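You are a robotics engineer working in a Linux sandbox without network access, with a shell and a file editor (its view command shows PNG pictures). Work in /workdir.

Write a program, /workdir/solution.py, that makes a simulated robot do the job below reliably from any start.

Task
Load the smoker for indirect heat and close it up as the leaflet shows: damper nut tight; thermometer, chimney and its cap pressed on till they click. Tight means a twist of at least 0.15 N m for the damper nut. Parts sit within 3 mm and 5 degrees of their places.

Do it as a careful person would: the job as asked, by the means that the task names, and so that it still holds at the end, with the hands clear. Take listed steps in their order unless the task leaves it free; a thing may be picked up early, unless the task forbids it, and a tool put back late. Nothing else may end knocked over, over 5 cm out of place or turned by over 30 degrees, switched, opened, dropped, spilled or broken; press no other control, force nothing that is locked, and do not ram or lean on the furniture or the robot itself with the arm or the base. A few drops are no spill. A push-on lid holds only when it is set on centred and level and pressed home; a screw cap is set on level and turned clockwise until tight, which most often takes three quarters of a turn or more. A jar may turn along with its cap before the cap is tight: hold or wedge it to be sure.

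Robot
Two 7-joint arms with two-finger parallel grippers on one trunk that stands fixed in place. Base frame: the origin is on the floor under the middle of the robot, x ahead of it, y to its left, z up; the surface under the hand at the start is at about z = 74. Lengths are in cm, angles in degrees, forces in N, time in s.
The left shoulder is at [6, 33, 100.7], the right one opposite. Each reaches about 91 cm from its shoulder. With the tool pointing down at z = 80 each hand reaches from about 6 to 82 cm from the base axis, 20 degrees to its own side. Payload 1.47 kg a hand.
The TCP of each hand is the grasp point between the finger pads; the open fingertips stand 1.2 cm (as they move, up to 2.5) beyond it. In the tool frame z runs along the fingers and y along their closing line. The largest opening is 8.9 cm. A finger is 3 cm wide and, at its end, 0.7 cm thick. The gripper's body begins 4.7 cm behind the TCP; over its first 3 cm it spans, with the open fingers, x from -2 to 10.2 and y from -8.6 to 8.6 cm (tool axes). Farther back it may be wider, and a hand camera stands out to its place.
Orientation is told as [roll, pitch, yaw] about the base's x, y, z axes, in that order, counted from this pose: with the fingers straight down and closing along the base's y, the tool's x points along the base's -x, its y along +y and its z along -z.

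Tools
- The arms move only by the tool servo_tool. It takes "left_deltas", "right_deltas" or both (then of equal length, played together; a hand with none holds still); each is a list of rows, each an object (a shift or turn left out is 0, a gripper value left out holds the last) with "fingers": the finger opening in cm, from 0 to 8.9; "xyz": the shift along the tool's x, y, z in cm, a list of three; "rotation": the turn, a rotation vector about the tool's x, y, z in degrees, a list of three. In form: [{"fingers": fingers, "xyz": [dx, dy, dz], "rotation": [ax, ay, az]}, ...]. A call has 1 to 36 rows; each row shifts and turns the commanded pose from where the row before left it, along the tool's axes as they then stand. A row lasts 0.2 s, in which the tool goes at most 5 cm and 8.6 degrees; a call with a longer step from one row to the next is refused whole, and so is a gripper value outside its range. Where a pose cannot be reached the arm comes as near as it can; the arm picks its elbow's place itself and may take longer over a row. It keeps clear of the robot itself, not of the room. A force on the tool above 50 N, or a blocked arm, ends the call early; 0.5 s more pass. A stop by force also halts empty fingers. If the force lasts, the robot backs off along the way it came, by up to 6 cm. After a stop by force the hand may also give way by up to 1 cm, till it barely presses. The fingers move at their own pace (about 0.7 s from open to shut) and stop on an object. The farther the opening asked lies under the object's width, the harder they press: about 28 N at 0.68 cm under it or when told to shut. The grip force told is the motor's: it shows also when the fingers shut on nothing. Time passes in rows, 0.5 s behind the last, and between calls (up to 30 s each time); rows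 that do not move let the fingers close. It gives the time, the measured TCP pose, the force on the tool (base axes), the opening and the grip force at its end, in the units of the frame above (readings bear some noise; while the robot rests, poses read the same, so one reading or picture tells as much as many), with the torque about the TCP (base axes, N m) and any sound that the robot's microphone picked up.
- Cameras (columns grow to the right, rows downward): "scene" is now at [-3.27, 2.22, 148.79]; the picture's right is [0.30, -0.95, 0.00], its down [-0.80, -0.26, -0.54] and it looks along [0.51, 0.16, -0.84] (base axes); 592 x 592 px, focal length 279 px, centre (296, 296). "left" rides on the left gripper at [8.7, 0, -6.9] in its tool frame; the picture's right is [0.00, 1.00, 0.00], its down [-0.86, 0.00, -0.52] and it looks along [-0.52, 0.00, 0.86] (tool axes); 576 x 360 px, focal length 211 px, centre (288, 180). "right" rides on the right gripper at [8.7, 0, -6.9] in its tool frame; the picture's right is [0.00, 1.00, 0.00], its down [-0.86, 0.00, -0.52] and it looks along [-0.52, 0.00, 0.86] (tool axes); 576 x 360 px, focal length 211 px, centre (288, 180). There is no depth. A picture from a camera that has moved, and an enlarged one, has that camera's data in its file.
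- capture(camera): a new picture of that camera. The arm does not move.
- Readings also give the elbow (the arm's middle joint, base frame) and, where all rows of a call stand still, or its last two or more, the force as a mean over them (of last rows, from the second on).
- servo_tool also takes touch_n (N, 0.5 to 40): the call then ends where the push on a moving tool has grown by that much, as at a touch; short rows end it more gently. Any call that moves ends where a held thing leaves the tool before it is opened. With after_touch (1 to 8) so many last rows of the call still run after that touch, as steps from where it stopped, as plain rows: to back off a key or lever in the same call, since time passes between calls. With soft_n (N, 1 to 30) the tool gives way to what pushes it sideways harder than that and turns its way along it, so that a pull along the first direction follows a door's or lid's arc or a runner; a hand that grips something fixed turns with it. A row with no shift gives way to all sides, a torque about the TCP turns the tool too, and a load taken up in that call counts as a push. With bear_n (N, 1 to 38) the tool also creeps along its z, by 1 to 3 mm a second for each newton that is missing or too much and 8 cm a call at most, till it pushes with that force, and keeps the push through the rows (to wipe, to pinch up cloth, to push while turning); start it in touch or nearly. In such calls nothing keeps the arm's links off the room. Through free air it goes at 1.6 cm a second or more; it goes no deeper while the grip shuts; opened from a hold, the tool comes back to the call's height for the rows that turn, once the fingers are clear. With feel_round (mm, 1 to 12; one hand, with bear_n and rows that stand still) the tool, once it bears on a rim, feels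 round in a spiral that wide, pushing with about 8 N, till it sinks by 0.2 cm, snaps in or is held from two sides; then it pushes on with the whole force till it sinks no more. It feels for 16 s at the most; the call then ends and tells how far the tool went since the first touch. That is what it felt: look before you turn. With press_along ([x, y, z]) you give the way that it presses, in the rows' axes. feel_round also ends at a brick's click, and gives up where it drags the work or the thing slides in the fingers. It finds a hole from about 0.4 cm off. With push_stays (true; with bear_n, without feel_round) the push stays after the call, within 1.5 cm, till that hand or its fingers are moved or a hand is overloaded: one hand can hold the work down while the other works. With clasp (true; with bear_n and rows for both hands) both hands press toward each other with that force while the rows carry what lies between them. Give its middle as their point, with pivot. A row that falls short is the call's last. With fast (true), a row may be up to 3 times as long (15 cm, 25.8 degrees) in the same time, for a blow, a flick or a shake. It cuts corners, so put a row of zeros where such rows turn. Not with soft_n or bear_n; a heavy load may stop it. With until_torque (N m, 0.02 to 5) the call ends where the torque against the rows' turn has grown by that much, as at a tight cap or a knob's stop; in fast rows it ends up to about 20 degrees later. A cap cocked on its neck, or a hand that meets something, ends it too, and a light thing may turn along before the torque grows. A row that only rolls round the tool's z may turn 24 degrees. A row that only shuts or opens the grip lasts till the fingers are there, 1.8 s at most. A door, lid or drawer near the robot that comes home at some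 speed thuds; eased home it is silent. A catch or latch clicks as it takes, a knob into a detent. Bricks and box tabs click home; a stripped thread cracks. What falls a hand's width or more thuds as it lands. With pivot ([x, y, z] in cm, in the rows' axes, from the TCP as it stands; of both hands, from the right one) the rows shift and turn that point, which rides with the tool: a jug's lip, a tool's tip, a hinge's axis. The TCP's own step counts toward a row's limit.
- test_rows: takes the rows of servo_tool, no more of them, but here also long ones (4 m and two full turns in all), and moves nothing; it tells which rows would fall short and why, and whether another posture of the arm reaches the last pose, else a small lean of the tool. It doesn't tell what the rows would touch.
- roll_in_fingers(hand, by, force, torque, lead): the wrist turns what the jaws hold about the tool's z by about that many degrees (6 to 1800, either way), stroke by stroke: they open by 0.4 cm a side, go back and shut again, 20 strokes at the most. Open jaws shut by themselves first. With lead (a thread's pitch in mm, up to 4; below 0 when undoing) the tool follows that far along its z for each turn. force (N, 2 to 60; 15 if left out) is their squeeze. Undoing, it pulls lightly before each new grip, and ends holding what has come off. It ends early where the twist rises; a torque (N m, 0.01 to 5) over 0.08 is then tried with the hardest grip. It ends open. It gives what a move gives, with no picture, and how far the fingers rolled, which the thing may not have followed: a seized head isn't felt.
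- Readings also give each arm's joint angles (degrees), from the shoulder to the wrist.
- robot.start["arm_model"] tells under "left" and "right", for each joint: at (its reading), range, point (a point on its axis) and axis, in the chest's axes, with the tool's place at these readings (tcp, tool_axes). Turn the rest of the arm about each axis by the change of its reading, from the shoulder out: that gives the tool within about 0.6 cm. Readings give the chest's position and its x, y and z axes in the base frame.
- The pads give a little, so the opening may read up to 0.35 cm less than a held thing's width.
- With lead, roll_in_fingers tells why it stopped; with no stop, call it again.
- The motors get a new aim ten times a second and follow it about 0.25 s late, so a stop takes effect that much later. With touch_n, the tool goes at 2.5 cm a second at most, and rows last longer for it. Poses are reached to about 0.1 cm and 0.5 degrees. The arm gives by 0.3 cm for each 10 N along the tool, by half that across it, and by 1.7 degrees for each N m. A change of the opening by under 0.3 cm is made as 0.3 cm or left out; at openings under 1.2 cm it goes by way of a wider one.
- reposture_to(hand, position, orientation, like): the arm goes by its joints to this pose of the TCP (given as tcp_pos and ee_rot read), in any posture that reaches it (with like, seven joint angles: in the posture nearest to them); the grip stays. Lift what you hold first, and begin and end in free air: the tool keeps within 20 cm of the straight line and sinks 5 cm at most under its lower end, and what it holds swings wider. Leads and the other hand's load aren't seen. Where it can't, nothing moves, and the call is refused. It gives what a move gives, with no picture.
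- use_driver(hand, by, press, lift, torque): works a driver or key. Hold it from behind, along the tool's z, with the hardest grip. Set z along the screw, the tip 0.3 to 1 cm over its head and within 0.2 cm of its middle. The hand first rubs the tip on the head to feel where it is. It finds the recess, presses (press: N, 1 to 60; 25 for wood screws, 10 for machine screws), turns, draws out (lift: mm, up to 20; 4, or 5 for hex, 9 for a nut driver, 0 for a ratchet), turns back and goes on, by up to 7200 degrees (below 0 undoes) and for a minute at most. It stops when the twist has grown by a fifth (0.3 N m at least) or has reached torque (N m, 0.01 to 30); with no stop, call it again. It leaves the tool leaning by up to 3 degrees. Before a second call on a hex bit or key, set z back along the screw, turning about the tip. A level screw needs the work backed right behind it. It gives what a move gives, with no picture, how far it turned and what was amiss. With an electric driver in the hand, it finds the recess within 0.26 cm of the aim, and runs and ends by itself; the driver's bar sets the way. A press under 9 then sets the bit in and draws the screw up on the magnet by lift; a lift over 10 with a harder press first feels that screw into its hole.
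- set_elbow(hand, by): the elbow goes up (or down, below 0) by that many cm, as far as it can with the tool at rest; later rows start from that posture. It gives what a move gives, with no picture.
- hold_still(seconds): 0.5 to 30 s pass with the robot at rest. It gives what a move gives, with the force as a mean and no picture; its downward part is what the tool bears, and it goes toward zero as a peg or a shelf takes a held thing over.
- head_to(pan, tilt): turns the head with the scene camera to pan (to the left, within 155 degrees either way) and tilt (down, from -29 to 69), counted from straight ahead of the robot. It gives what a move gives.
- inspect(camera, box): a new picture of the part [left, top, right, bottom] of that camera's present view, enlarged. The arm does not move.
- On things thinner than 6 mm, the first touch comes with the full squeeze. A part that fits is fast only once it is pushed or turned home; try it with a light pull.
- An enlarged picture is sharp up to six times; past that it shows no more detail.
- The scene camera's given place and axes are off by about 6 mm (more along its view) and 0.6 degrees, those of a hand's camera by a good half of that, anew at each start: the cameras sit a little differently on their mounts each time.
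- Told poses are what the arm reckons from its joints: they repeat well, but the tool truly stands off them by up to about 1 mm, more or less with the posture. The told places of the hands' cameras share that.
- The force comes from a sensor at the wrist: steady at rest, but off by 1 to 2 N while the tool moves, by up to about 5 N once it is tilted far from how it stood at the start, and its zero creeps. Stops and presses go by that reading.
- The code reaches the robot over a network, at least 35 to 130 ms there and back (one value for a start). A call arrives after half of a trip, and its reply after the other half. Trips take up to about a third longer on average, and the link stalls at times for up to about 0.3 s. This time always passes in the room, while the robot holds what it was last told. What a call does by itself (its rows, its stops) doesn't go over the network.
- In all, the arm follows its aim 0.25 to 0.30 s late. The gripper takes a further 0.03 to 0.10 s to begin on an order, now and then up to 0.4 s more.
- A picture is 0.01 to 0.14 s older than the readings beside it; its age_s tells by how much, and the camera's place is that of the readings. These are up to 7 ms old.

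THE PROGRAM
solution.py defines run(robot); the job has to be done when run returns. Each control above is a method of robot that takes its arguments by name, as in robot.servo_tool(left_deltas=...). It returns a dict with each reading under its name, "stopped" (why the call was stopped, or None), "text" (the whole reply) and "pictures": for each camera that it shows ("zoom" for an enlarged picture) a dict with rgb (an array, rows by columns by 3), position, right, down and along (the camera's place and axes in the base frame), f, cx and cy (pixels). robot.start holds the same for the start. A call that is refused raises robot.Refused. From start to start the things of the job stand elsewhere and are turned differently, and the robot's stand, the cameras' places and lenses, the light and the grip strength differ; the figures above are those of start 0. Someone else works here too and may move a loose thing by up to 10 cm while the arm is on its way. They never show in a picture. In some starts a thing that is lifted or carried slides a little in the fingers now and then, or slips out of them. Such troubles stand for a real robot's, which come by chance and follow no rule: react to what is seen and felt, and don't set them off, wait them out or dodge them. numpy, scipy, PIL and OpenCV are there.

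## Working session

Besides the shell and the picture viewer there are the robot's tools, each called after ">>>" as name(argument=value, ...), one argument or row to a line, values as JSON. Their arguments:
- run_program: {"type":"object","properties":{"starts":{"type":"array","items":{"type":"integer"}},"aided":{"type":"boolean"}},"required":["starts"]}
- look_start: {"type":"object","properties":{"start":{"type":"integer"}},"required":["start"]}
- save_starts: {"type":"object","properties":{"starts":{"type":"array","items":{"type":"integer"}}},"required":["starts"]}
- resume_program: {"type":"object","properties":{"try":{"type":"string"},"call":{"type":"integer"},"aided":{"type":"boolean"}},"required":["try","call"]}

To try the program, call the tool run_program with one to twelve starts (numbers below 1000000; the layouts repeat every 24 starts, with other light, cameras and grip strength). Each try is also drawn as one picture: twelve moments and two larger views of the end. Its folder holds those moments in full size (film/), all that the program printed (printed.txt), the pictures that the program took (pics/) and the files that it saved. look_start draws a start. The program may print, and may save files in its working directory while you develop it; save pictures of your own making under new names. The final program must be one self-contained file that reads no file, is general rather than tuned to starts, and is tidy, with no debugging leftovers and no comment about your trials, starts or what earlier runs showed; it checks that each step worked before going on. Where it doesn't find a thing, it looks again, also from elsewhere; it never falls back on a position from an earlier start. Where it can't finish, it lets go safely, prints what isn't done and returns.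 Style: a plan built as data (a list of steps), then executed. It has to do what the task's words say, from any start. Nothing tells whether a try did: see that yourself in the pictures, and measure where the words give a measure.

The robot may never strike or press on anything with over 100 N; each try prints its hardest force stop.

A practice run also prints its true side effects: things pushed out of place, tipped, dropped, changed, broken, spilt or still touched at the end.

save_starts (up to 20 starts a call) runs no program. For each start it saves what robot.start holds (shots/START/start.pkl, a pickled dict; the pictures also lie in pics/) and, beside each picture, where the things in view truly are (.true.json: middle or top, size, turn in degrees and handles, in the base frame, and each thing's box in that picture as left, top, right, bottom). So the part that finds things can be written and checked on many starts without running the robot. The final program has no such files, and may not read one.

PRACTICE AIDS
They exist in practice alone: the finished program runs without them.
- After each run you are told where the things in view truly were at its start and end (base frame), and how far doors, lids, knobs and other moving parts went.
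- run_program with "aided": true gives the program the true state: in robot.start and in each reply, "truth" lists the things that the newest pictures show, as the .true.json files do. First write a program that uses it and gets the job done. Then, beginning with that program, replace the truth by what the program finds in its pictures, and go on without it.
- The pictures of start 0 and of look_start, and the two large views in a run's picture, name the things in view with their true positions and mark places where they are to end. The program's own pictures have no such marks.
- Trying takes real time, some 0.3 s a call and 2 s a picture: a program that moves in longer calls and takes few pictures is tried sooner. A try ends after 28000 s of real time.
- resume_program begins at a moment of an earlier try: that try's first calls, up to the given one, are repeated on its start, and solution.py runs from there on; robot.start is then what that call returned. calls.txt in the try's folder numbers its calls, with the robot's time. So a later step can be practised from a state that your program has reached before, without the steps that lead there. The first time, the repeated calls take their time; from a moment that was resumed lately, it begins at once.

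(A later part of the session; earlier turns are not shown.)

```bash
cd /workdir && cat src/70_job*; cat dev/hook.py dev/e1.py
```

```text
# --------------------------------------------------------------------------------------------- job

class Step(NamedTuple):
    part: Kind
    onto: Kind
    place: tuple                  # of the part's origin, in the frame of what it goes onto
    seat: Callable                # how it is brought home
    entry: float = 0              # the height over its place at which it has to fit in
    max_tilt: float = 35          # of the tool while it does that
    detour: tuple = (0, 0)        # how far aside it comes down to that height
    peek: float = 0               # how far aside a big part waits while the camera looks past it


IN_HAND, SLID = (0.4, 0.05, 0.5, 1, 8, 1), (1, 0.2, 1, 4, 25, 4)
IN_PLACE = (0.4, 0.4, 0.001, 0.01, 0.01, 4)
NUDGES = [(0, 0), (0, 0.14), (0, -0.14), (0.22, 0), (-0.22, 0), (0, 0.28), (0, -0.28),
          *product((0.25, -0.25), (0.2, -0.2)), (0, 0.07), (0, -0.07), (0, 0.42), (0, -0.42), (0.42, 0), (-0.42, 0)]
ATTEMPTS = 6


class Job:
    """Works through a plan."""

    def __init__(self, robot, plan):
        self.plan, self.scene = plan, Scene(robot, [FIREBOX, BOARD] + [step.part for step in plan])
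        self.placed = {}          # the thing that each finished step has put in its place

    # Planning.

    def options(self, parts, goals, max_tilt):
        scene = self.scene
        found = [way for part in parts for way in transfers(scene.arms, part, goals, scene.things, max_tilt)]
        return sorted(found, key=lambda transfer: transfer.cost + 0.3 * scene.parked(transfer.arm))

    def choose(self, parts, goals, max_tilt):
        """The best transfer of one of the parts to one of the goals that an arm can follow, or None."""
        scene, refused = self.scene, []
        for transfer in self.options(parts, goals, max_tilt):
            arm, part = transfer.arm, transfer.part
            pick, place = transfer.origin @ transfer.grip, raised(transfer.goal @ transfer.carry, transfer.drop)
            if any(arm is other and max(gap(pick, a)[1], gap(place, b)[1]) < 14 for other, a, b in refused):
                continue
            scene.make_way(arm)
            above_pick, above_place = scene.hover_over(arm, pick, 7), scene.hover_over(arm, place, 7)
            there = route(arm, scene.relief(), arm.pose, above_pick, transfer.opening)
            onward = there and route(arm, scene.relief(part), above_pick, above_place, transfer.hold.width,
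                                     apply(inverse(transfer.carry), part.kind.shape.surface))
            if onward and arm.can_follow([*there, pick]) and arm.can_follow([*there, *onward, place]):
                return transfer
            refused.append((arm, pick, place))
            if len(refused) == 20:
                break
        return None

    def free_spots(self, part):
        """Free places on the bench that lie well apart, those in easy reach of both arms first."""
        bench, relief = self.scene.bench, self.scene.relief(part)
        radius = length((part.kind.shape.corners - part.kind.shape.middle)[:, :2]).max()
        spots = np.array([bench.pose @ frame(x, y) for x, y in product(range(-30, 18, 2), range(-46, 47, 2))
                          if abs(x) + radius < 31 and abs(y) + radius < 47])
        room = np.vstack([circle(r, 0.1) for r in np.arange(0.5, radius + 2)])
        spots = spots[relief.lift(spots, room, 1) <= 0]
        costs = length(spots[:, :2, 3] - (40, 0)) + 3 * relief.lift(spots, circle(radius + 5, 0), 2)
        chosen = []
        for spot in spots[np.argsort(costs)]:
            if all(gap(spot, other)[0] > 9 for other in chosen):
                chosen.append(spot)
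        return chosen

    def staging(self, part, goal, max_tilt):
        """A transfer that sets a part down where and how it can be gripped for its goal."""
        kind, others = part.kind, self.scene.besides(part)
        for spot, rest in product(self.free_spots(part)[:6], kind.rests):
            yaws = (0,) if kind.fold == 0 and not tilt_of(rest) else range(0, 360 // (kind.fold or 1), 45)
            trials = [Thing(kind, spot @ frame(yaw=yaw) @ rest) for yaw in yaws]
            if self.options([part], [trial.pose for trial in trials], 70):
                useful = [t.pose for t in trials if transfers(self.scene.arms, t, [goal], [*others, t], max_tilt)]
                transfer = useful and self.choose([part], useful, 70)
                if transfer:
                    return transfer
        raise Setback(f"there is no way to grip the {kind.name}")

    # Handling.

    def pick(self, transfer):
        scene, arm, part, hold = self.scene, transfer.arm, transfer.part, transfer.hold
        scene.go(arm, scene.hover_over(arm, part.pose @ transfer.grip, 7), transfer.opening)
        for height in (HEAD_ROOM, 0):
            if not scene.refit(part, [arm.look_at(part)], reach=0.6):
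                scene.look_for(part)
                raise Setback(f"the {part.kind.name} is not where it was")
            scene.relocate(part, nearest_turn(part.kind, part.pose, transfer.origin))
            target = raised(part.pose @ transfer.grip, height)
            arm.align(raised(target, arm.pose[2, 3] - target[2, 3]))
            if arm.feel_to(target, 4) > 0.3:
                arm.move(scene.hover_over(arm, arm.pose, 5), step=2)
                scene.look_for(part)
                raise Setback(f"the fingers met something on their way to the {part.kind.name}")
        arm.align(target)
        arm.set_fingers(hold.width - hold.squeeze)
        if not arm.grips() or abs(arm.opening - hold.width) > 0.4:
            arm.set_fingers(transfer.opening)
            arm.move(scene.hover_over(arm, arm.pose, 6), step=2)
            scene.look_for(part)
            raise Setback(f"the fingers did not close on the {part.kind.name} as they should")
        slack = (inverse(arm.pose) @ part.pose - inverse(transfer.grip))[:3, 3]
        arm.take(part, frame(slack[0], 0, slack[2]) @ inverse(transfer.carry))
        if np.allclose(transfer.grip, transfer.carry):
            part.trace = trace_of(part, arm.look_at(part), scene.things)
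        arm.move(raised(arm.pose, 1), step=0.5)
        arm.move(scene.hover_over(arm, raised(arm.pose, -1), 4), step=1.5)
        self.check_load(arm, arm.look_at(part))

    def check_load(self, arm, view):
        """Finds out whether the part has slid in the fingers, and how far."""
        part, others = arm.load, self.scene.besides(arm.load)
        before = support_of(part, visible_edges(part, [view], others))
        for trace, spread, reach in ((part.trace, IN_HAND, 0.9), (None, SLID, 1.8)):
            trial = Thing(part.kind, part.pose, trace=trace)
            fit([trial], [view], others, spread, reach, view.tool[:3, :3])
            if trial.support > max(before + CLEARLY, 0.5):
                arm.take(part, inverse(view.tool) @ nearest_turn(part.kind, trial.pose, part.pose))
            if max(trial.support, before) > 0.5:
                break
        part.trace = trace_of(part, view, others)

    def bring(self, step, base, transfer):
        """Carries the part in hand to just over its place."""
        scene, arm, landing = self.scene, transfer.arm, Landing(self, step, base, transfer)
        lowest = landing.tool(transfer.drop, step.detour)
        above = scene.hover_over(arm, lowest, max(scene.relief().lift(lowest[None], arm.load_points, 1)[0] + 1.5, 5))
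        scene.go(arm, above @ frame(-step.peek))
        landing.sight()
        arm.align(landing.tool(above[2, 3] - landing.tool()[2, 3], step.detour))
        return landing

    def let_go(self, arm):
        arm.release()
        arm.set_fingers(release_opening(arm.opening))
        arm.move(raised(arm.pose, 2), step=0.7)
        arm.move(self.scene.hover_over(arm, raised(arm.pose, -2), 8), step=2)

    def set_aside(self, transfer):
        """Sets the part in hand down at the transfer's goal, as a loose thing."""
        arm, part = transfer.arm, transfer.part
        landing = self.bring(Step(part.kind, BENCH, (), set_down), self.scene.bench, transfer)
        landing.lower(transfer.drop or -0.5)
        self.let_go(arm)
        part.pose = transfer.goal
        if not self.scene.refit(part, [arm.look_at(part)]):
            self.scene.look_for(part)

    # Checking.

    def offset(self, step, part):
        """How far and by what angle a part is off its place."""
        goal = nearest_turn(part.kind, part.base.pose @ frame(*step.place), part.pose)
        return length(apply(goal, part.kind.shape.middle) - part.middle), gap(goal, part.pose)[1]

    def verify(self, step, part, views):
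        """Makes sure that a part sits in its place, from more sides if the views leave a doubt."""
        scene = self.scene
        scene.relocate(part, nearest_turn(part.kind, part.base.pose @ frame(*step.place), part.pose))
        part.views = ()
        seen = scene.refit(part, views, IN_PLACE, 0.4)
        distance, angle = self.offset(step, part)
        if not seen or part.support < 0.5 or distance > 0.17 or angle > 3:
            views = views + scene.look_round(part.middle, part.kind.shape.radius + 2, 2)
            part.views = ()
            seen = scene.refit(part, views, ANY_WAY)
            distance, angle = self.offset(step, part)
        print(f"{part.kind.name}: {10 * distance:.1f} mm and {angle:.1f} degrees off its place")
        if not seen:
            scene.look_for(part)
            raise Setback(f"the {part.kind.name} is not in its place")
        if distance > 0.4 or angle > 6:
            part.base = None
            raise Setback(f"the {part.kind.name} is off its place")

    # The steps.

    def attempt(self, step):
        scene = self.scene
        base = scene.find([thing for thing in scene.inventory if thing.kind is step.onto])[0]
        parts = scene.find([t for t in scene.inventory if t.kind is step.part and t not in self.placed.values()])
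        if step.part not in (BRIQUETTE, STICK):
            scene.examine(parts[0])
        goal = base.pose @ frame(*step.place)
        transfer = self.choose(parts, [goal], step.max_tilt)
        if not transfer:
            transfer = self.staging(parts[0], goal, step.max_tilt)
            with self.holding(transfer):
                self.set_aside(transfer)
            return
        with self.holding(transfer):
            step.seat(self.bring(step, base, transfer))
            self.let_go(transfer.arm)
        transfer.part.base = base
        self.verify(step, transfer.part, [transfer.arm.look_at(transfer.part)])
        self.placed[step] = transfer.part

    @contextmanager
    def holding(self, transfer):
        """Picks the part up. After a setback it is put back, or looked for if it has left the fingers."""
        arm, part = transfer.arm, transfer.part
        try:
            self.pick(transfer)
            yield
        except Setback:
            if arm.load and arm.grips():
                with suppress(Lost):
                    arm.move(self.scene.hover_over(arm, arm.pose, max(transfer.goal[2, 3] + 8 - part.pose[2, 3], 3)), step=1.5)
                    self.set_aside(transfer._replace(goal=transfer.origin, drop=0))
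            if arm.load:
                self.let_go(arm)
                self.scene.look_for(part)
            raise

    def work(self):
        self.scene.survey()
        for step in self.plan:
            self.carry_out(step)

    def carry_out(self, step):
        for _ in range(ATTEMPTS):
            try:
                self.attempt(step)
            except Setback as setback:
                print(f"{step.part.name}: {setback}")
            if step in self.placed:
                return
        raise Setback(f"the {step.part.name} could not be put in its place")


class Landing:
    """The last stretch of a carried part's way to its place."""

    def __init__(self, job, step, base, transfer):
        self.job, self.step, self.base, self.transfer = job, step, base, transfer
        self.arm, self.part = transfer.arm, transfer.part
        self.seat = inverse(base.pose) @ transfer.goal

    def tool(self, height=0.0, aside=(0, 0)):
        """The tool's pose when the part is at a height over its place, and aside from it along the base's axes."""
        goal = self.base.pose @ frame(*aside) @ self.seat
        if self.part.kind.fold == 0:
            goal = nearest_turn(self.part.kind, goal, goal @ self.transfer.carry @ self.arm.load_pose)
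        return raised(goal @ inverse(self.arm.load_pose), height)

    @property
    def height(self):
        """How high the part is over its place."""
        return self.arm.pose[2, 3] - self.tool()[2, 3]

    def sight(self):
        """Looks at the part in hand and at what it goes onto, in one view."""
        scene, part = self.job.scene, self.part
        near = np.vstack([apply(part.pose, part.kind.shape.hull), part.middle + block(-6, 6, -6, 6, -5, -5)])
        view = self.arm.look(near if part.kind.small else None)
        self.job.check_load(self.arm, view)
        shown = [thing for thing in self.base.stack if thing is not scene.bench and scene.shows([view], thing)]
        if shown and not any([scene.refit(thing, [view], IN_PLACE, 0.4, keep=False) for thing in shown]):
            raise Setback(f"the {self.base.kind.name} is not where it was")

    def lower(self, height, aside=(0, 0), step=0.16):
        """Lowers the part to a height over its place, or till it touches. Tells whether it got there."""
        self.arm.align(self.tool(self.height, aside))
        if self.height > height:
            self.arm.feel_to(self.tool(height, aside), 3, step)
        return self.height < max(height, 0) + 0.3

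    def approach(self, over):
        """Comes down to just over the height at which the part has to fit in, for a last, close look."""
        height = max(self.step.entry + over, self.transfer.drop)
        if self.height > height + 1 and self.lower(height, self.step.detour, 0.4) and not self.step.peek:
            self.sight()


def set_down(landing):
    """Lowers the part till it rests, shifting it a little where it catches on an edge."""
    landing.approach(0.6)
    for nudge in NUDGES:
        if landing.lower(landing.transfer.drop or -0.3, nudge):
            return
        landing.arm.move(raised(landing.arm.pose, 0.6), step=0.6)
        landing.job.check_load(landing.arm, landing.arm.look_at(landing.part))
    raise Setback(f"the {landing.part.kind.name} does not go down")


def slip_on(landing):
    """Lowers the part onto a pin or into a hole, feeling round for the way where it catches."""
    arm, entry, depth = landing.arm, landing.step.entry, landing.transfer.drop or -0.3
    landing.approach(0.8)
    for _ in range(3):
        if landing.lower(depth):
            return
        arm.bear_down(6, feel=4)
        if landing.height < entry - 0.3:
            arm.feel_to(raised(arm.pose, depth - landing.height), 3, 0.16)
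            if landing.height < landing.transfer.drop + 0.3:
                return
        arm.move(landing.tool(entry + 0.8), step=0.5)
        landing.sight()
    raise Setback(f"the {landing.part.kind.name} does not go down")


def thread_on(landing):
    raise NotImplementedError


def press_on(landing):
    raise NotImplementedError


PLAN = [
    Step(BASKET, FIREBOX, (-7.2, 0, 2.9), set_down, 6.9),
    *(Step(BRIQUETTE, BASKET, (x, y, 0.4), set_down, 1.3)
      for x, y in ((-2.62, 0), (2.62, 0), (-2.62, 5.03), (-2.62, -5.03), (2.62, 5.03), (2.62, -5.03))),
    *(Step(STICK, BASKET, (x, 0, 3.2), set_down) for x in (-2.62, 2.62)),
    Step(PAN, FIREBOX, (7.2, 0, 2.9), set_down, 6.9),
    Step(BAFFLE, FIREBOX, (0, 0, 2.9), set_down, 6.9),
    Step(CUP, FIREBOX, (16.33, 0, 4.25), slip_on, 2.35, detour=(0.7, 0)),
    Step(GRATE, FIREBOX, (0, 0, 9.8), set_down, 2.5),
    Step(MEAT, FIREBOX, (7.2, 0, 10.27), set_down),
    Step(LID, FIREBOX, (0, 0, 11.5), set_down, 0.8, peek=4),
    Step(DAMPER, LID, (-7.5, 0, 6.2), slip_on, 2.1),
    Step(NUT, LID, (-7.5, 0, 7.0), thread_on, 1.3, max_tilt=1),
    Step(THERMOMETER, LID, (6.6, -4.2, 6.2), press_on, 2.0),
    Step(PIPE, LID, (8.8, 4, 6.2), press_on, 1.3, max_tilt=50),
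    Step(CAP, LID, (8.8, 4, 6.2 + PIPE_LENGTH - 0.96), press_on, 1.0),
]


def run(robot):
    Job(robot, PLAN).work()
# ---- dev hook (never in the final file)
import sys, pickle, time, traceback, os
np.set_printoptions(precision=2,suppress=True,linewidth=200)
NAMES={'smoker firebox':FIREBOX,'charcoal basket':BASKET,'charcoal briquette':BRIQUETTE,'hickory stick':STICK,'heat baffle':BAFFLE,'drip pan':PAN,'cooking grate':GRATE,'peppered brisket piece':MEAT,'smoker lid':LID,'vent damper':DAMPER,'grease cup':CUP,'damper nut':NUT,'lid thermometer':THERMOMETER,'chimney pipe':PIPE,'chimney cap':CAP,'fittings board':BOARD}
class Dev: n=0; v=0; job=None; truth=None; depth=0; t=0
LAST={}
def watch():
    held=[a.load.kind for a in Dev.job.arms if a.load] if Dev.job else []
    for x in Dev.truth:
        k=NAMES.get(x['name']); c=np.array(x['centre']); old=LAST.setdefault(x['name'],[]); most={BRIQUETTE:6,STICK:2}.get(k,1)
        if not k: continue
        d=[length(c-o) for o in old]
        if k in held or Dev.job and any(t.kind is k and t.base and length(t.middle-c)<1.5 for t in Dev.job.things) and len(old)==most==1 and min(d)>3: LAST[x['name']]=[]
        elif len(old)<most and min(d,default=9)>1: old.append(c)
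        elif d and min(d)>0.35:
            seen=[np.array(y['centre']) for y in Dev.truth if y['name']==x['name']]
            i=min(range(len(old)),key=lambda i:d[i]+99*any(length(old[i]-q)<.35 for q in seen))
            print(f"  TRUTH moved {x['name']} {old[i]} -> {c} tilt {x['tilt']} call {Dev.n}"); old[i]=c
class Spy:
    def __init__(s,r): s._r=r; s.start=r.start; s.Refused=r.Refused
    def __getattr__(s,name):
        f=getattr(s._r,name)
        def g(**k):
            r=f(**k); Dev.n+=1; Dev.t=r.get('time_s',Dev.t)
            if r.get('truth'):
                Dev.truth=r['truth']; watch()
            if name=='test_rows':
                if 'short' in r['text']: print('   test:',r['text'][:260])
            elif name not in('capture','inspect'):
                h=k.get('hand') or ('left' if 'left_deltas' in k else 'right'); rows=k.get(h+'_deltas',[])
                opt={a:(np.round(b,2).tolist() if a=='press_along' else b) for a,b in k.items() if not a.endswith('deltas') and a not in('hand','press_along')}
                ex=[l for l in r['text'].split('\n') if not l.startswith(('left_','right_','chest','head','time_s','stopped','stops so','truth')) and 'joints allow' not in l]
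                st=(r['stopped'] or '').replace('the force on the tool changed by as much as was asked; the commanded pose now lies on the row\'s line, as far along as the tool got','TOUCH').replace('stopped in ','')
                print(f"   c{Dev.n} {Dev.t:.0f}s {h[0]} {name if name!='servo_tool' else len(rows)} {opt or ''} p{r[h+'_tcp_pos']} r{r[h+'_ee_rot']} F{r[h+'_contact_force']} T{r[h+'_ft_torque']} w{r[h+'_grip_width']} g{r[h+'_gripper_force']} J{np.round(r[h+'_joint angles']).astype(int).tolist()} e{r[h+'_elbow'][2]:.0f} {st} {ex or ''}".replace(', ',','))
            return r
        return g
_View=View.__init__
def vinit(s,picture,camera,opening):
    _View(s,picture,camera,opening); Dev.v+=1; s.id=Dev.v; s.path=os.path.abspath(f'v{Dev.v:03d}.pkl')
    j=Dev.job; hand=[a.name for a in j.arms if a.camera is camera][0]
    pickle.dump(dict(picture={k:(cv2.imencode('.png',v)[1] if k=='rgb' else v) for k,v in picture.items()},hand=hand,shift=camera.shift,offset=camera.offset,opening=opening,things=[(t.kind.name,t.pose) for t in j.things],truth=Dev.truth,call=Dev.n),open(f'v{Dev.v:03d}.pkl','wb'))
View.__init__=vinit
def truth_of(t):
    c=[x for x in Dev.truth or [] if NAMES.get(x['name']) is t.kind]
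    if not c: return ''
    x=min(c,key=lambda x:length(np.array(x['centre'])-t.middle)); m=t.middle-([0,0,1.25] if t.kind is FIREBOX else 0)
    return f" | truth d{m-np.array(x['centre'])} yaw {x['yaw']} tilt {x['tilt']}"
_fit=fit
def fit(things,views,*a,**k):
    if Dev.depth or len(things)!=1 or not views: return _fit(things,views,*a,**k)
    t=things[0]; m0=t.middle; p0=t.pose; _fit(things,views,*a,**k)
    print(f"  fit v{','.join(str(v.id) for v in views)} {t.kind.name} sup {t.support:.2f} at{t.middle} yaw {yaw_of(t.pose):.1f} tilt {tilt_of(t.pose):.1f} d{t.middle-m0} r{motion_of(t.pose@inverse(p0))[3:].round(1)}{truth_of(t)}")
    with open('fits.pkl','ab') as f: pickle.dump(([v.id for v in views],t.kind.name,p0,t.pose,t.support),f)
def quiet(name,after):
    f=globals()[name]
    def g(*a,**k):
        Dev.depth+=1; t0=time.process_time()
        try: r=f(*a,**k)
        finally: Dev.depth-=1
        after(r,a,time.process_time()-t0); return r
    globals()[name]=g
def tell(t): return f"{t.kind.name} {t.middle} yaw {yaw_of(t.pose):.0f} tilt {tilt_of(t.pose):.0f} sup {t.support:.2f}"
quiet('search',lambda r,a,dt:print(f'  search {len(a[0])} least {a[-1]} {dt:.1f}s:','; '.join(tell(t) for t in r)))
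def pf(r,a,dt):
    print(f'  freely v{[v.id for v in a[1]]} {dt:.1f}s',tell(a[0]),truth_of(a[0]))
    with open('fits.pkl','ab') as f: pickle.dump(([v.id for v in a[1]],a[0].kind.name,a[0].pose,a[0].pose,a[0].support),f)
quiet('pose_freely',pf)
_choose=Job.choose
def choose(s,parts,goals,mt):
    t0=time.process_time(); r=_choose(s,parts,goals,mt); part=r.part if r else parts[0]
    print(f'  choose {time.process_time()-t0:.1f}s',tell(part),r and f"{r.arm.name} cost {r.cost:.2f} open {r.opening:.1f} drop {r.drop:.2f} tilts {tilt_of(part.pose@r.grip@DOWN):.0f}/{tilt_of(r.goal@r.carry@DOWN):.0f} tip{apply(r.grip,[0,0,fingertip(r.hold.width)])} to {r.goal[:3,3]}"); return r
_check=Job.check_load
def check(s,arm,view):
    t=arm.load; m=t.kind.shape.middle; p0=arm.load_pose; Dev.depth+=1; b=support_of(t,visible_edges(t,[view],s.scene.things))
    try: _check(s,arm,view)
    finally: Dev.depth-=1
    c=[x for x in Dev.truth or [] if NAMES.get(x['name']) is t.kind]; tr=''
    if c:
        x=min(c,key=lambda x:length(np.array(x['centre'])-t.middle)); tr=f" | true{apply(inverse(view.tool),x['centre'])} tilt {x['tilt']} (est {tilt_of(t.pose):.0f})"
    print(f"  load v{view.id} {t.kind.name} at{apply(arm.load_pose,m)} s{b:.2f} {f'SLID d{apply(arm.load_pose,m)-apply(p0,m)} r{motion_of(arm.load_pose@inverse(p0))[3:].round(1)}' if p0 is not arm.load_pose else ''}{tr}")
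Job.check_load=check
Job.choose=choose
_refit=Scene.refit
def refit(s,t,views,*a,**k):
    m0=t.middle; Dev.depth+=1
    try: r=_refit(s,t,views,*a,**k)
    finally: Dev.depth-=1
    print(f"  refit v{','.join(str(v.id) for v in views)} {t.kind.name} {'' if r else 'GONE '}s{t.support:.2f} n{len(t.views)} at{t.middle} yaw {yaw_of(t.pose):.1f} tilt {tilt_of(t.pose):.1f} d{t.middle-m0}{truth_of(t)}"); return r
Scene.refit=refit
_init=Job.__init__
def init(s,*a): _init(s,*a); Dev.job=s.scene; Dev.J=s
Job.__init__=init
def state(job):
    I=job.scene.inventory
    return dict(things=[(t.kind.name,t.pose,t.support,I.index(t.base) if t.base else None,t.found,[getattr(v,'path',None) for v in t.views]) for t in I],cams=[(a.camera.shift,a.camera.offset,a.camera.certainty) for a in job.scene.arms],placed={PLAN.index(s):I.index(t) for s,t in job.placed.items()},call=Dev.n,v=Dev.v)
_attempt=Job.attempt
def attempt(s,step):
    i=PLAN.index(step); Dev.tries[i]=Dev.tries.get(i,0)+1
    print(f'== step {i} {step.part.name} call {Dev.n} t {Dev.t} real {time.time()-Dev.t0:.0f}'); pickle.dump(state(s),open(f"state{i}{'' if Dev.tries[i]==1 else '_%d'%Dev.tries[i]}.pkl",'wb'))
    return _attempt(s,step)
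Job.attempt=attempt; Dev.tries={}
_verify=Job.verify
def verify(s,step,part,views):
    try: return _verify(s,step,part,views)
    finally:
        c=[x for x in Dev.truth or [] if NAMES.get(x['name']) is part.kind]; b=[x for x in Dev.truth or [] if NAMES.get(x['name']) is step.onto]
        if c and b:
            x=min(c,key=lambda x:length(np.array(x['centre'])-part.middle)); B=[t for t in s.scene.inventory if t.kind is step.onto][0]
            P=nearest_turn(B.kind,frame(*b[0]['centre'][:2],b[0]['foot_top_z'][0],b[0]['yaw']),B.pose)@frame(-B.kind.shape.middle[0])
            d=apply(inverse(P),x['centre'])-step.place-[0,0,x['size'][2]/2]
            print(f"  TRUE offset {part.kind.name} {d} yaw {(x['yaw']-b[0]['yaw']+45)%90-45:.0f} tilt {x['tilt']}")
Job.verify=verify
def restore(robot,path):
    st=pickle.load(open(path,'rb'))
    s0=pickle.load(open(os.path.dirname(path)+'/start0.pkl','rb')); pickle.dump(s0,open('start0.pkl','wb'))
    now=robot._r.hold_still(seconds=.5); robot.start={**s0,**{k:v for k,v in now.items() if k!='pictures'}}
    job=Job(robot,PLAN); sc=job.scene; I=sc.inventory; seen={}
    for a,c in zip(sc.arms,st['cams']): a.camera.shift,a.camera.offset,a.camera.certainty=c
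    def view(p):
        if p not in seen:
            d=pickle.load(open(p,'rb')); d['picture']['rgb']=cv2.imdecode(d['picture']['rgb'],1); v=seen[p]=View.__new__(View); _View(v,d['picture'],sc.arms[d['hand']=='right'].camera,d['opening']); v.id=-int(p[-7:-4]); v.path=p
        return seen[p]
    for t,x in zip(I,st['things']): t.pose,t.support,t.base,t.found,t.views=x[1],x[2],None if x[3] is None else I[x[3]],x[4],[view(p) for p in x[5]]
    job.placed={PLAN[i]:I[j] for i,j in st['placed'].items()}
    Dev.n=st['call']+1; return job
_run=run
def run(robot):
    sys.stdout=open('log.txt','w',buffering=1); Dev.t0=time.time(); robot=Spy(robot)
    if 'arm_model' in robot.start: pickle.dump({k:({h:{a:b for a,b in p.items() if a!='rgb'} for h,p in v.items()} if k=='pictures' else v) for k,v in robot.start.items()},open('start0.pkl','wb'))
    try: globals().get('experiment',_run)(robot)
    except Exception: traceback.print_exc(file=sys.stdout)
    print('END calls',Dev.n,'t',Dev.t,'real',round(time.time()-Dev.t0))
ATTEMPTS=4
def experiment(robot):
    job=Job(robot,PLAN); job.scene.survey()
    for s in PLAN[:16]: job.carry_out(s)
    pickle.dump(state(job),open('state16.pkl','wb')); print('call',Dev.n)
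```

```bash
cd /workdir && python -c "import solution; print('ok')"; cat dev/fake.py; cat dev/p3.py; cat dev/p2.py; cat dev/p2.sh; cat dev/t3.py; ls dev dev/known known 2>/dev/null; ls runs | tail -8
```

```text
ok
"""offline planner harness: kinematic fake robot, no vision"""
import sys,pickle,time,json
sys.path.insert(0,'/workdir/dev')
import sol
from sol import *
from off import NAMES,truth,tool_of
np.set_printoptions(precision=2,suppress=True,linewidth=160)
S0=pickle.load(open('/workdir/runs/016_start24/start0.pkl','rb'))
class Fake:
    class Refused(Exception): pass
    def __init__(s): s.start=dict(S0); s.P={h:PARKED[h].copy() for h in HANDS}; s.w={h:8.9 for h in HANDS}; s.start.update(s.read()); s.rows=0
    def read(s):
        r={'stopped':None,'text':''}
        for h,P in s.P.items():
            r[h+'_tcp_pos']=P[:3,3].tolist(); r[h+'_ee_rot']=Rotation.from_matrix((P@DOWN)[:3,:3]).as_euler('xyz',degrees=True).tolist(); r[h+'_grip_width']=s.w[h]; r[h+'_gripper_force']=10; r[h+'_elbow']=[0,0,125]; r[h+'_joint angles']=[0]*7
        return r
    def servo_tool(s,**k):
        for h in HANDS:
            for row in k.get(h+'_deltas',[]):
                s.rows+=1
                s.P[h]=s.P[h]@twist(np.r_[row.get('xyz',[0,0,0]),row.get('rotation',[0,0,0])]); s.w[h]=row.get('fingers',s.w[h])
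        return s.read()
    def test_rows(s,**k): return {}
    def reposture_to(s,**k): return s.read()
def restore(path):
    st=pickle.load(open(path,'rb')); K={k.name:k for k in list(NAMES.values())+[BENCH]}
    job=Job(Fake(),PLAN); job.things=[Thing(K[n],p,s) for n,p,s,b in st['things']]
    for t,x in zip(job.things,st['things']): t.base=None if x[3] is None else job.things[x[3]]
    job.bench=job.things[0]; job.placed={PLAN[i]:job.things[j] for i,j in st['placed'].items()}
    return job
"""why infeasible: p3.py layout:step ..."""
from p2 import *
for arg in sys.argv[1:]:
    s,i,*near=map(int,arg.split(':')); job=Job(Fake(),PLAN); job.things=world(s); job.bench=job.things[0]; used=[]
    part=min((t for t in job.things if t.kind is PLAN[i].part),key=lambda t:length(t.middle[:2]-(near or [0,0])))
    for step in PLAN[:i]:
        base=next(t for t in job.things if t.kind is step.onto); p=next(t for t in job.things if t.kind is step.part and t not in used and t is not part)
        job.relocate(p,base.pose@frame(*step.place)); p.base=base; used.append(p)
    step=PLAN[i]; base=next(t for t in job.things if t.kind is step.onto); goal=base.pose@frame(*step.place); kind=part.kind
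    box=next(t for t in job.things if t.kind is FIREBOX)
    print(arg,kind.name,part.middle,'yaw',round(yaw_of(part.pose)),'axis',part.pose[:3,2],'in box',apply(inverse(box.pose),part.middle),'box',box.pose[:2,3],round(yaw_of(box.pose)),'shelf x',round(job.bench.pose[0,3]+21.9,1),'y',job.bench.pose[1,3].round(),'goal',goal[:3,3])
    print('   near',[(t.kind.name[:8],(t.middle-part.middle)[:2].round().tolist()) for t in job.things[1:] if t is not part and not t.base and length(t.middle-part.middle)<t.kind.shape.radius+8])
    others=[t for t in job.things if t is not part]
    around,without=(Relief(g,job.bench,part.middle,32,.1) for g in (job.things,others)); there=Relief(others,job.bench,goal[:3,3],32,.1)
    for h,hold in enumerate(kind.holds):
        cl,ca,_=grips_of(kind,h)
        for nm,P,rel,w,mt in(('pick',part.pose@(kind.symmetries[None]@cl[:,None]).reshape(-1,4,4),around,hold.width+.7,70),('place',goal@(kind.symmetries[None]@ca[:,None]).reshape(-1,4,4),there,release_opening(hold.width),step.max_tilt)):
            P=P[tilt_of(P@DOWN)<=mt]; lift=np.min([rel.hand_lift(P,x,.1) for x in((w,w+1.1) if nm=='pick' else (w,))],axis=0); cr=rel.cramped(P,HAND_POINTS,1)|rel.cramped(raised(P,4),HAND_POINTS,1); cr0=rel.cramped(P,HAND_POINTS,.4)|rel.cramped(raised(P,2),HAND_POINTS,.4)
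            st=np.array([a.strain(P) for a in job.arms]); ok=(lift<=0)
            f=lambda m:st[:,m].min(1).round(2) if m.any() else None
            print('  ',nm,len(P),'clear',ok.sum(),f(ok),'+shelf',(ok&~cr).sum(),f(ok&~cr),'tight shelf',f(ok&~cr0),'best lift reachable',lift[(st.min(0)<1)&~cr].min(initial=99).round(2))
"""feasibility of all steps on the 12 known layouts (planner only)"""
from fake import *
import smalltruth
B=pickle.load(open('/workdir/dev/benches.pkl','rb')); K={k.name:k for k in list(NAMES.values())+[BENCH]}
def world(s):
    kn,_=pickle.load(open(f'/workdir/dev/known/known{s}.pkl','rb'))
    T=[Thing(K[n],p) for n,p in kn if K[n] is not PIPE]; x,y,z,yaw=smalltruth.S[s][3]
    T.append(Thing(PIPE,frame(x,y,74,yaw+90)@PIPE.rests[1]))
    if not any(t.kind is CAP for t in T):
        x,y,z,yaw=smalltruth.S[s][4]; T.append(Thing(CAP,frame(x,y,74,yaw)@CAP.rests[1]))
    for t in T: straighten(t)
    return T
if __name__=='__main__':
  for s in map(int,sys.argv[1:]):
    job=Job(Fake(),PLAN); job.things=world(s); job.bench=job.things[0]; out=[]; used=[]; t0=time.time()
    for step in PLAN:
        base=next(t for t in job.things if t.kind is step.onto); goal=base.pose@frame(*step.place)
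        parts=[t for t in job.things if t.kind is step.part and t not in used]
        if not parts: out.append(f'{step.part.name[:6]} MISSING'); continue
        nm=step.part.name.split()[-1][:5]
        for k in range(3):
            x=job.choose(parts,[goal],step.max_tilt)
            if x: break
            try: y=job.staging(parts[0],goal,step.max_tilt)
            except Setback: break
            out.append(f'{nm} STAGE {y.arm.name[0]} c{y.cost:.1f} t{tilt_of(y.part.pose@y.grip@DOWN):.0f}/{tilt_of(y.goal@y.carry@DOWN):.0f}'); y.part.pose=y.goal; straighten(y.part)
        if x:
            part=x.part
            if x.cost>3 and part.kind is not BRIQUETTE or x.drop>1.6: out.append(f'{nm} {x.arm.name[0]} c{x.cost:.1f}'+(f' d{x.drop:.1f}' if x.drop else '')+f' t{tilt_of(part.pose@x.grip@DOWN):.0f}/{tilt_of(x.goal@x.carry@DOWN):.0f}')
        else: part=parts[0]; out.append(f'{step.part.name} NONE {part.middle.round(0)} tilt {tilt_of(part.pose):.0f}')
        job.relocate(part,goal); part.base=base; used.append(part)
    print(s,round(time.time()-t0),'; '.join(out),flush=True)
cd /workdir; python dev/build.py >/dev/null; cd dev; export OMP_NUM_THREADS=1; (python p2.py 0 1 2 3 4 5 > /tmp/a.txt 2>&1 & python p2.py 6 7 8 9 10 11 > /tmp/b.txt 2>&1; wait); cat /tmp/a.txt /tmp/b.txt
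from off import *
for s in map(int,sys.argv[1:]):
    cams={h:Camera() for h in HANDS}
    V=[load(f'/workdir/runs/015_start{s}/{h}{i}.pkl',cams) for h in'lr' for i in range(4)]
    Z=[load(f'/workdir/runs/015_start{s}/{h}{i}z.pkl',cams) for h in'lr' for i in range(4)]
    t0=time.time(); lo,hi=(14,-52),(98,76)
    for c in cams.values(): c.learn_from_fingers([v for v in V if v.camera is c])
    bench=Thing(BENCH,Sweep(V,lo,hi).candidates(BENCH,frame(z=TABLE),1,[0])[0][1]); fit([bench],V)
    known=[bench]; fl=[(bench,TABLE)]; tr=truth(s); out=[]
    for i,ks in enumerate(([FIREBOX,LID],[BASKET,PAN,GRATE,BOARD,MEAT,STICK,STICK],[BAFFLE],[BRIQUETTE]*6+[CUP,DAMPER,NUT,THERMOMETER,PIPE,CAP])):
        if i==3: fl+=[(t,TABLE+.8) for t in known if t.kind is BOARD]
        f=[]; left=list(ks); opts=[]
        for least in (.55,.43,.33):
            if left:
                g=search(left,V+Z,known,lo,hi,fl,least); known+=g; f+=g; opts+=search.options
                for t in g: left.remove(t.kind)
        search.options=opts
        if i==1: fit([t for t in known if t.kind in(LID,BASKET,PAN,STICK,FIREBOX)],V+Z,known,calibrate=True)
        for k in dict.fromkeys(ks):
            for kk,p,y in tr:
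                if kk is k:
                    m=[t for t in f if t.kind is k and np.linalg.norm(t.middle[:2]-p[:2])<1.6]
                    wrong=max([a for a,t in search.options if t.kind is k and all(np.linalg.norm(t.middle[:2]-q[:2])>1.5 for k2,q,_ in tr if k2 is k)],default=0)
                    if not m: out.append(f'MISS {k.name} {p} {[(t.middle,round(t.merit,2)) for t in f if t.kind is k and ks.count(k)==1]}')
                    elif m[0].merit<.45 or wrong>m[0].merit-.06 and k is not BRIQUETTE or angle_between(m[0].pose[:3,2],np.array([0,0,1.]))>3 and k is not PIPE: out.append(f'{k.name} m{m[0].merit:.2f} w{wrong:.2f} tilt{angle_between(m[0].pose[:3,2],np.array([0,0,1.])):.0f} dz{m[0].middle[2]-p[2]:.1f}')
    print(s,round(time.time()-t0),'bench',bench.pose[:2,3],round(yaw_of(bench.pose),2),[ (t.kind.name[:5],round(float(t.merit),2),round(yaw_of(t.pose))) for t in known if t.kind in(BOARD,FIREBOX,LID)],'; '.join(out),flush=True)
    pickle.dump(([(t.kind.name,t.pose) for t in known],{h:c.offset for h,c in cams.items()}),open(f'/tmp/known{s}.pkl','wb'))
dev:
base0.py
benches.pkl
best.py
build.py
e1.py
ev1.py
ev2.py
fake.py
fit.py
geo.py
hook.py
known
leaf.py
leaf2.py
leaf3.py
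leaf4.py
leaf5.py
lg.sh
m_box.py
m_lid.py
m_rest.py
mont.py
off.py
p1.py
p2.py
p2.sh
p3.py
par_box.pkl
slides.py
smalltruth.py
sol.py
t1.py
t2.py
t3.py
t4.py
t5.py
t6.py
t7.py
t8.py
tune.py
x0.py

dev/known:
known0.pkl
known1.pkl
known10.pkl
known11.pkl
known2.pkl
known3.pkl
known4.pkl
known5.pkl
known6.pkl
known7.pkl
known8.pkl
known9.pkl
015_start7
015_start8
015_start9
016_start24
017_start24
017_start26
017_start29
017_start33
```

>>> run_program(
  starts=[24,26,29,33],
  aided=true,
)

```text
start 24: the program ran to its end; ended at 445 s after 306 calls; force stops 0; side effects: none; picture: runs/018_start24/film.png
truly, at the start (base frame, cm): smoker firebox middle [50.5, 10.6, 80.1], turned -90.0 degrees; charcoal basket middle [30.1, 60.4, 77.0], turned -84.0 degrees; charcoal briquette middle [36.4, 35.7, 75.4], turned -76.0 degrees; charcoal briquette middle [29.2, 33.8, 75.4], turned 15.0 degrees; charcoal briquette middle [26.5, 27.4, 75.4], turned 84.0 degrees; charcoal briquette middle [68.2, 41.5, 75.4], turned -95.0 degrees; charcoal briquette middle [36.8, 28.1, 75.4], turned -90.0 degrees; charcoal briquette middle [36.6, 18.4, 75.4], turned -114.0 degrees; hickory stick middle [29.8, 8.1, 75.2], turned 1.0 degrees; hickory stick middle [36.8, 8.7, 75.2], turned 4.0 degrees; heat baffle middle [36.2, -7.3, 77.2], turned 4.0 degrees; drip pan middle [32.9, -25.1, 76.1], turned -1.0 degrees; cooking grate middle [49.3, -21.7, 75.9], turned -89.0 degrees; peppered brisket piece middle [29.0, -7.7, 76.0], turned 11.0 degrees; smoker lid middle [52.3, 44.8, 79.2], turned -94.0 degrees; vent damper middle [75.8, -7.5, 74.4], turned -65.0 degrees
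truly, at the end (base frame, cm): smoker firebox middle [50.5, 10.6, 80.1], turned -90.0 degrees; charcoal basket middle [50.6, 20.1, 79.9], turned -90.0 degrees; charcoal briquette middle [50.5, 22.8, 78.7], turned -90.0 degrees; charcoal briquette middle [55.8, 17.6, 79.2], turned -167.0 degrees; charcoal briquette middle [45.7, 17.5, 78.7], turned -1.0 degrees; charcoal briquette middle [50.6, 17.5, 78.7], turned -90.0 degrees; charcoal briquette middle [37.0, 28.1, 75.4], turned -90.0 degrees; charcoal briquette middle [36.7, 18.2, 75.4], turned -108.0 degrees; hickory stick middle [29.8, 8.1, 75.2], turned 1.0 degrees; hickory stick middle [36.8, 8.7, 75.2], turned 4.0 degrees; heat baffle middle [36.2, -7.3, 77.2], turned 4.0 degrees; drip pan middle [32.9, -25.1, 76.1], turned -1.0 degrees; cooking grate middle [49.3, -21.7, 75.9], turned -89.0 degrees; peppered brisket piece middle [29.0, -7.7, 76.0], turned 11.0 degrees; smoker lid middle [52.3, 44.8, 79.2], turned -94.0 degrees; vent damper middle [75.8, -7.5, 74.4], turned -65.0 degrees

start 26: the program ran to its end; ended at 1283 s after 1099 calls; force stops 0; side effects: none; picture: runs/018_start26/film.png
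truly, at the start (base frame, cm): smoker firebox middle [57.1, 16.5, 80.1], turned -93.0 degrees; charcoal basket middle [33.5, 60.9, 77.0], turned 6.0 degrees; charcoal briquette middle [34.2, 41.5, 75.4], turned -85.0 degrees; charcoal briquette middle [41.3, 33.2, 75.4], turned -97.0 degrees; charcoal briquette middle [35.0, 25.0, 75.4], turned -12.0 degrees; charcoal briquette middle [41.6, 47.7, 75.4], turned -95.0 degrees; charcoal briquette middle [41.3, 40.7, 75.4], turned -136.0 degrees; charcoal briquette middle [41.4, 19.6, 75.4], turned -93.0 degrees; hickory stick middle [32.5, 16.3, 75.2], turned -9.0 degrees; hickory stick middle [43.5, 8.8, 75.2], turned 6.0 degrees; heat baffle middle [37.7, -7.2, 77.2], turned 83.0 degrees; drip pan middle [37.4, -20.0, 76.1], turned 1.0 degrees; cooking grate middle [56.1, -15.9, 75.9], turned -91.0 degrees; peppered brisket piece middle [36.1, 3.7, 76.0], turned -8.0 degrees; smoker lid middle [57.9, 49.8, 79.2], turned -91.0 degrees; vent damper middle [76.3, 7.7, 74.4], turned -162.0 degrees
truly, at the end (base frame, cm): smoker firebox middle [57.0, 16.5, 80.1], turned -93.0 degrees; smoker lid middle [57.2, 18.8, 90.7], turned -92.0 degrees; vent damper middle [76.3, 7.7, 74.4], turned -162.0 degrees; grease cup middle [56.4, 2.5, 80.4], turned 122.0 degrees; damper nut middle [75.1, 19.9, 74.8], turned 22.0 degrees; lid thermometer middle [73.7, -13.7, 75.5], turned 123.0 degrees; chimney cap middle [81.2, -27.2, 75.8], turned 130.0 degrees; leaflet middle [89.2, 17.0, 106.0], turned -90.0 degrees

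start 29: the program ran to its end; ended at 490 s after 382 calls; force stops 0; side effects: none; picture: runs/018_start29/film.png
truly, at the start (base frame, cm): smoker firebox middle [50.5, 10.6, 80.1], turned -90.0 degrees; charcoal basket middle [30.8, 50.4, 77.0], turned 2.0 degrees; charcoal briquette middle [28.0, 36.3, 75.4], turned -81.0 degrees; charcoal briquette middle [29.8, 28.8, 75.4], turned 138.0 degrees; charcoal briquette middle [29.6, 19.4, 75.4], turned -98.0 degrees; charcoal briquette middle [34.7, 36.0, 75.4], turned -169.0 degrees; charcoal briquette middle [37.2, 29.3, 75.4], turned -90.0 degrees; hickory stick middle [29.5, 10.7, 75.2], turned 14.0 degrees; hickory stick middle [35.5, 17.5, 75.2], turned -10.0 degrees; heat baffle middle [37.4, -4.9, 77.2], turned 1.0 degrees; drip pan middle [31.7, -25.7, 76.1], turned 1.0 degrees; cooking grate middle [49.5, -22.0, 75.9], turned -92.0 degrees; peppered brisket piece middle [29.5, -8.6, 76.0], turned 13.0 degrees; smoker lid middle [51.6, 45.9, 79.2], turned -91.0 degrees; vent damper middle [73.4, 15.6, 74.4], turned 111.0 degrees; grease cup middle [68.6, 38.7, 76.2], turned -6.0 degrees
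truly, at the end (base frame, cm): smoker firebox middle [50.5, 10.6, 80.1], turned -90.0 degrees; charcoal basket middle [50.5, 20.2, 79.9], turned -90.0 degrees; charcoal briquette middle [28.0, 36.3, 75.4], turned -81.0 degrees; charcoal briquette middle [29.8, 28.8, 75.4], turned 138.0 degrees; charcoal briquette middle [50.5, 23.6, 81.5], turned -89.0 degrees; charcoal briquette middle [50.7, 22.7, 78.7], turned -91.0 degrees; charcoal briquette middle [37.2, 29.3, 75.4], turned -90.0 degrees; hickory stick middle [29.5, 10.7, 75.2], turned 14.0 degrees; hickory stick middle [35.5, 17.5, 75.2], turned -10.0 degrees; heat baffle middle [37.4, -4.9, 77.2], turned 1.0 degrees; drip pan middle [31.7, -25.7, 76.1], turned 1.0 degrees; cooking grate middle [49.5, -22.0, 75.9], turned -92.0 degrees; peppered brisket piece middle [29.5, -8.6, 76.0], turned 13.0 degrees; smoker lid middle [51.6, 45.9, 79.2], turned -91.0 degrees; vent damper middle [73.4, 15.6, 74.4], turned 111.0 degrees; grease cup middle [68.6, 38.7, 76.2], turned -6.0 degrees

start 33: the program ran to its end; ended at 957 s after 674 calls; force stops 0; side effects: none; picture: runs/018_start33/film.png
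truly, at the start (base frame, cm): smoker firebox middle [55.5, 10.6, 80.1], turned -90.0 degrees; charcoal basket middle [36.8, 45.8, 77.0], turned -94.0 degrees; charcoal briquette middle [35.8, 35.6, 75.4], turned -87.0 degrees; charcoal briquette middle [35.4, 29.1, 75.4], turned -94.0 degrees; charcoal briquette middle [35.2, 22.0, 75.4], turned -65.0 degrees; charcoal briquette middle [42.1, 35.5, 75.4], turned -92.0 degrees; charcoal briquette middle [42.0, 29.0, 75.4], turned 175.0 degrees; charcoal briquette middle [42.0, 20.0, 75.4], turned -93.0 degrees; hickory stick middle [35.3, 11.5, 75.2], turned -8.0 degrees; hickory stick middle [41.6, 11.5, 75.2], turned -2.0 degrees; heat baffle middle [39.0, -3.1, 77.2], turned 7.0 degrees; drip pan middle [37.5, -27.1, 76.1], turned 6.0 degrees; cooking grate middle [55.1, -21.3, 75.9], turned -85.0 degrees; peppered brisket piece middle [30.5, -4.5, 76.0], turned -162.0 degrees; smoker lid middle [56.8, 44.2, 79.2], turned -95.0 degrees; vent damper middle [79.6, -4.9, 74.4], turned -112.0 degrees
truly, at the end (base frame, cm): smoker firebox middle [55.5, 10.6, 80.1], turned -90.0 degrees; charcoal basket middle [55.5, 20.2, 79.9], turned -90.0 degrees; charcoal briquette middle [60.7, 17.6, 78.7], turned -89.0 degrees; charcoal briquette middle [60.4, 22.8, 78.7], turned -88.0 degrees; drip pan middle [55.4, 5.7, 79.0], turned 90.0 degrees; cooking grate middle [55.6, 13.1, 85.7], turned -90.0 degrees; peppered brisket piece middle [55.6, 5.9, 86.3], turned -90.0 degrees; smoker lid middle [55.4, 13.0, 90.7], turned -90.0 degrees; vent damper middle [55.5, 20.6, 92.1], turned -90.0 degrees; grease cup middle [55.5, -3.4, 80.4], turned 111.0 degrees; chimney pipe middle [72.9, 51.4, 75.9], turned 74.0 degrees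; leaflet middle [88.9, 11.1, 106.0], turned -91.0 degrees
```

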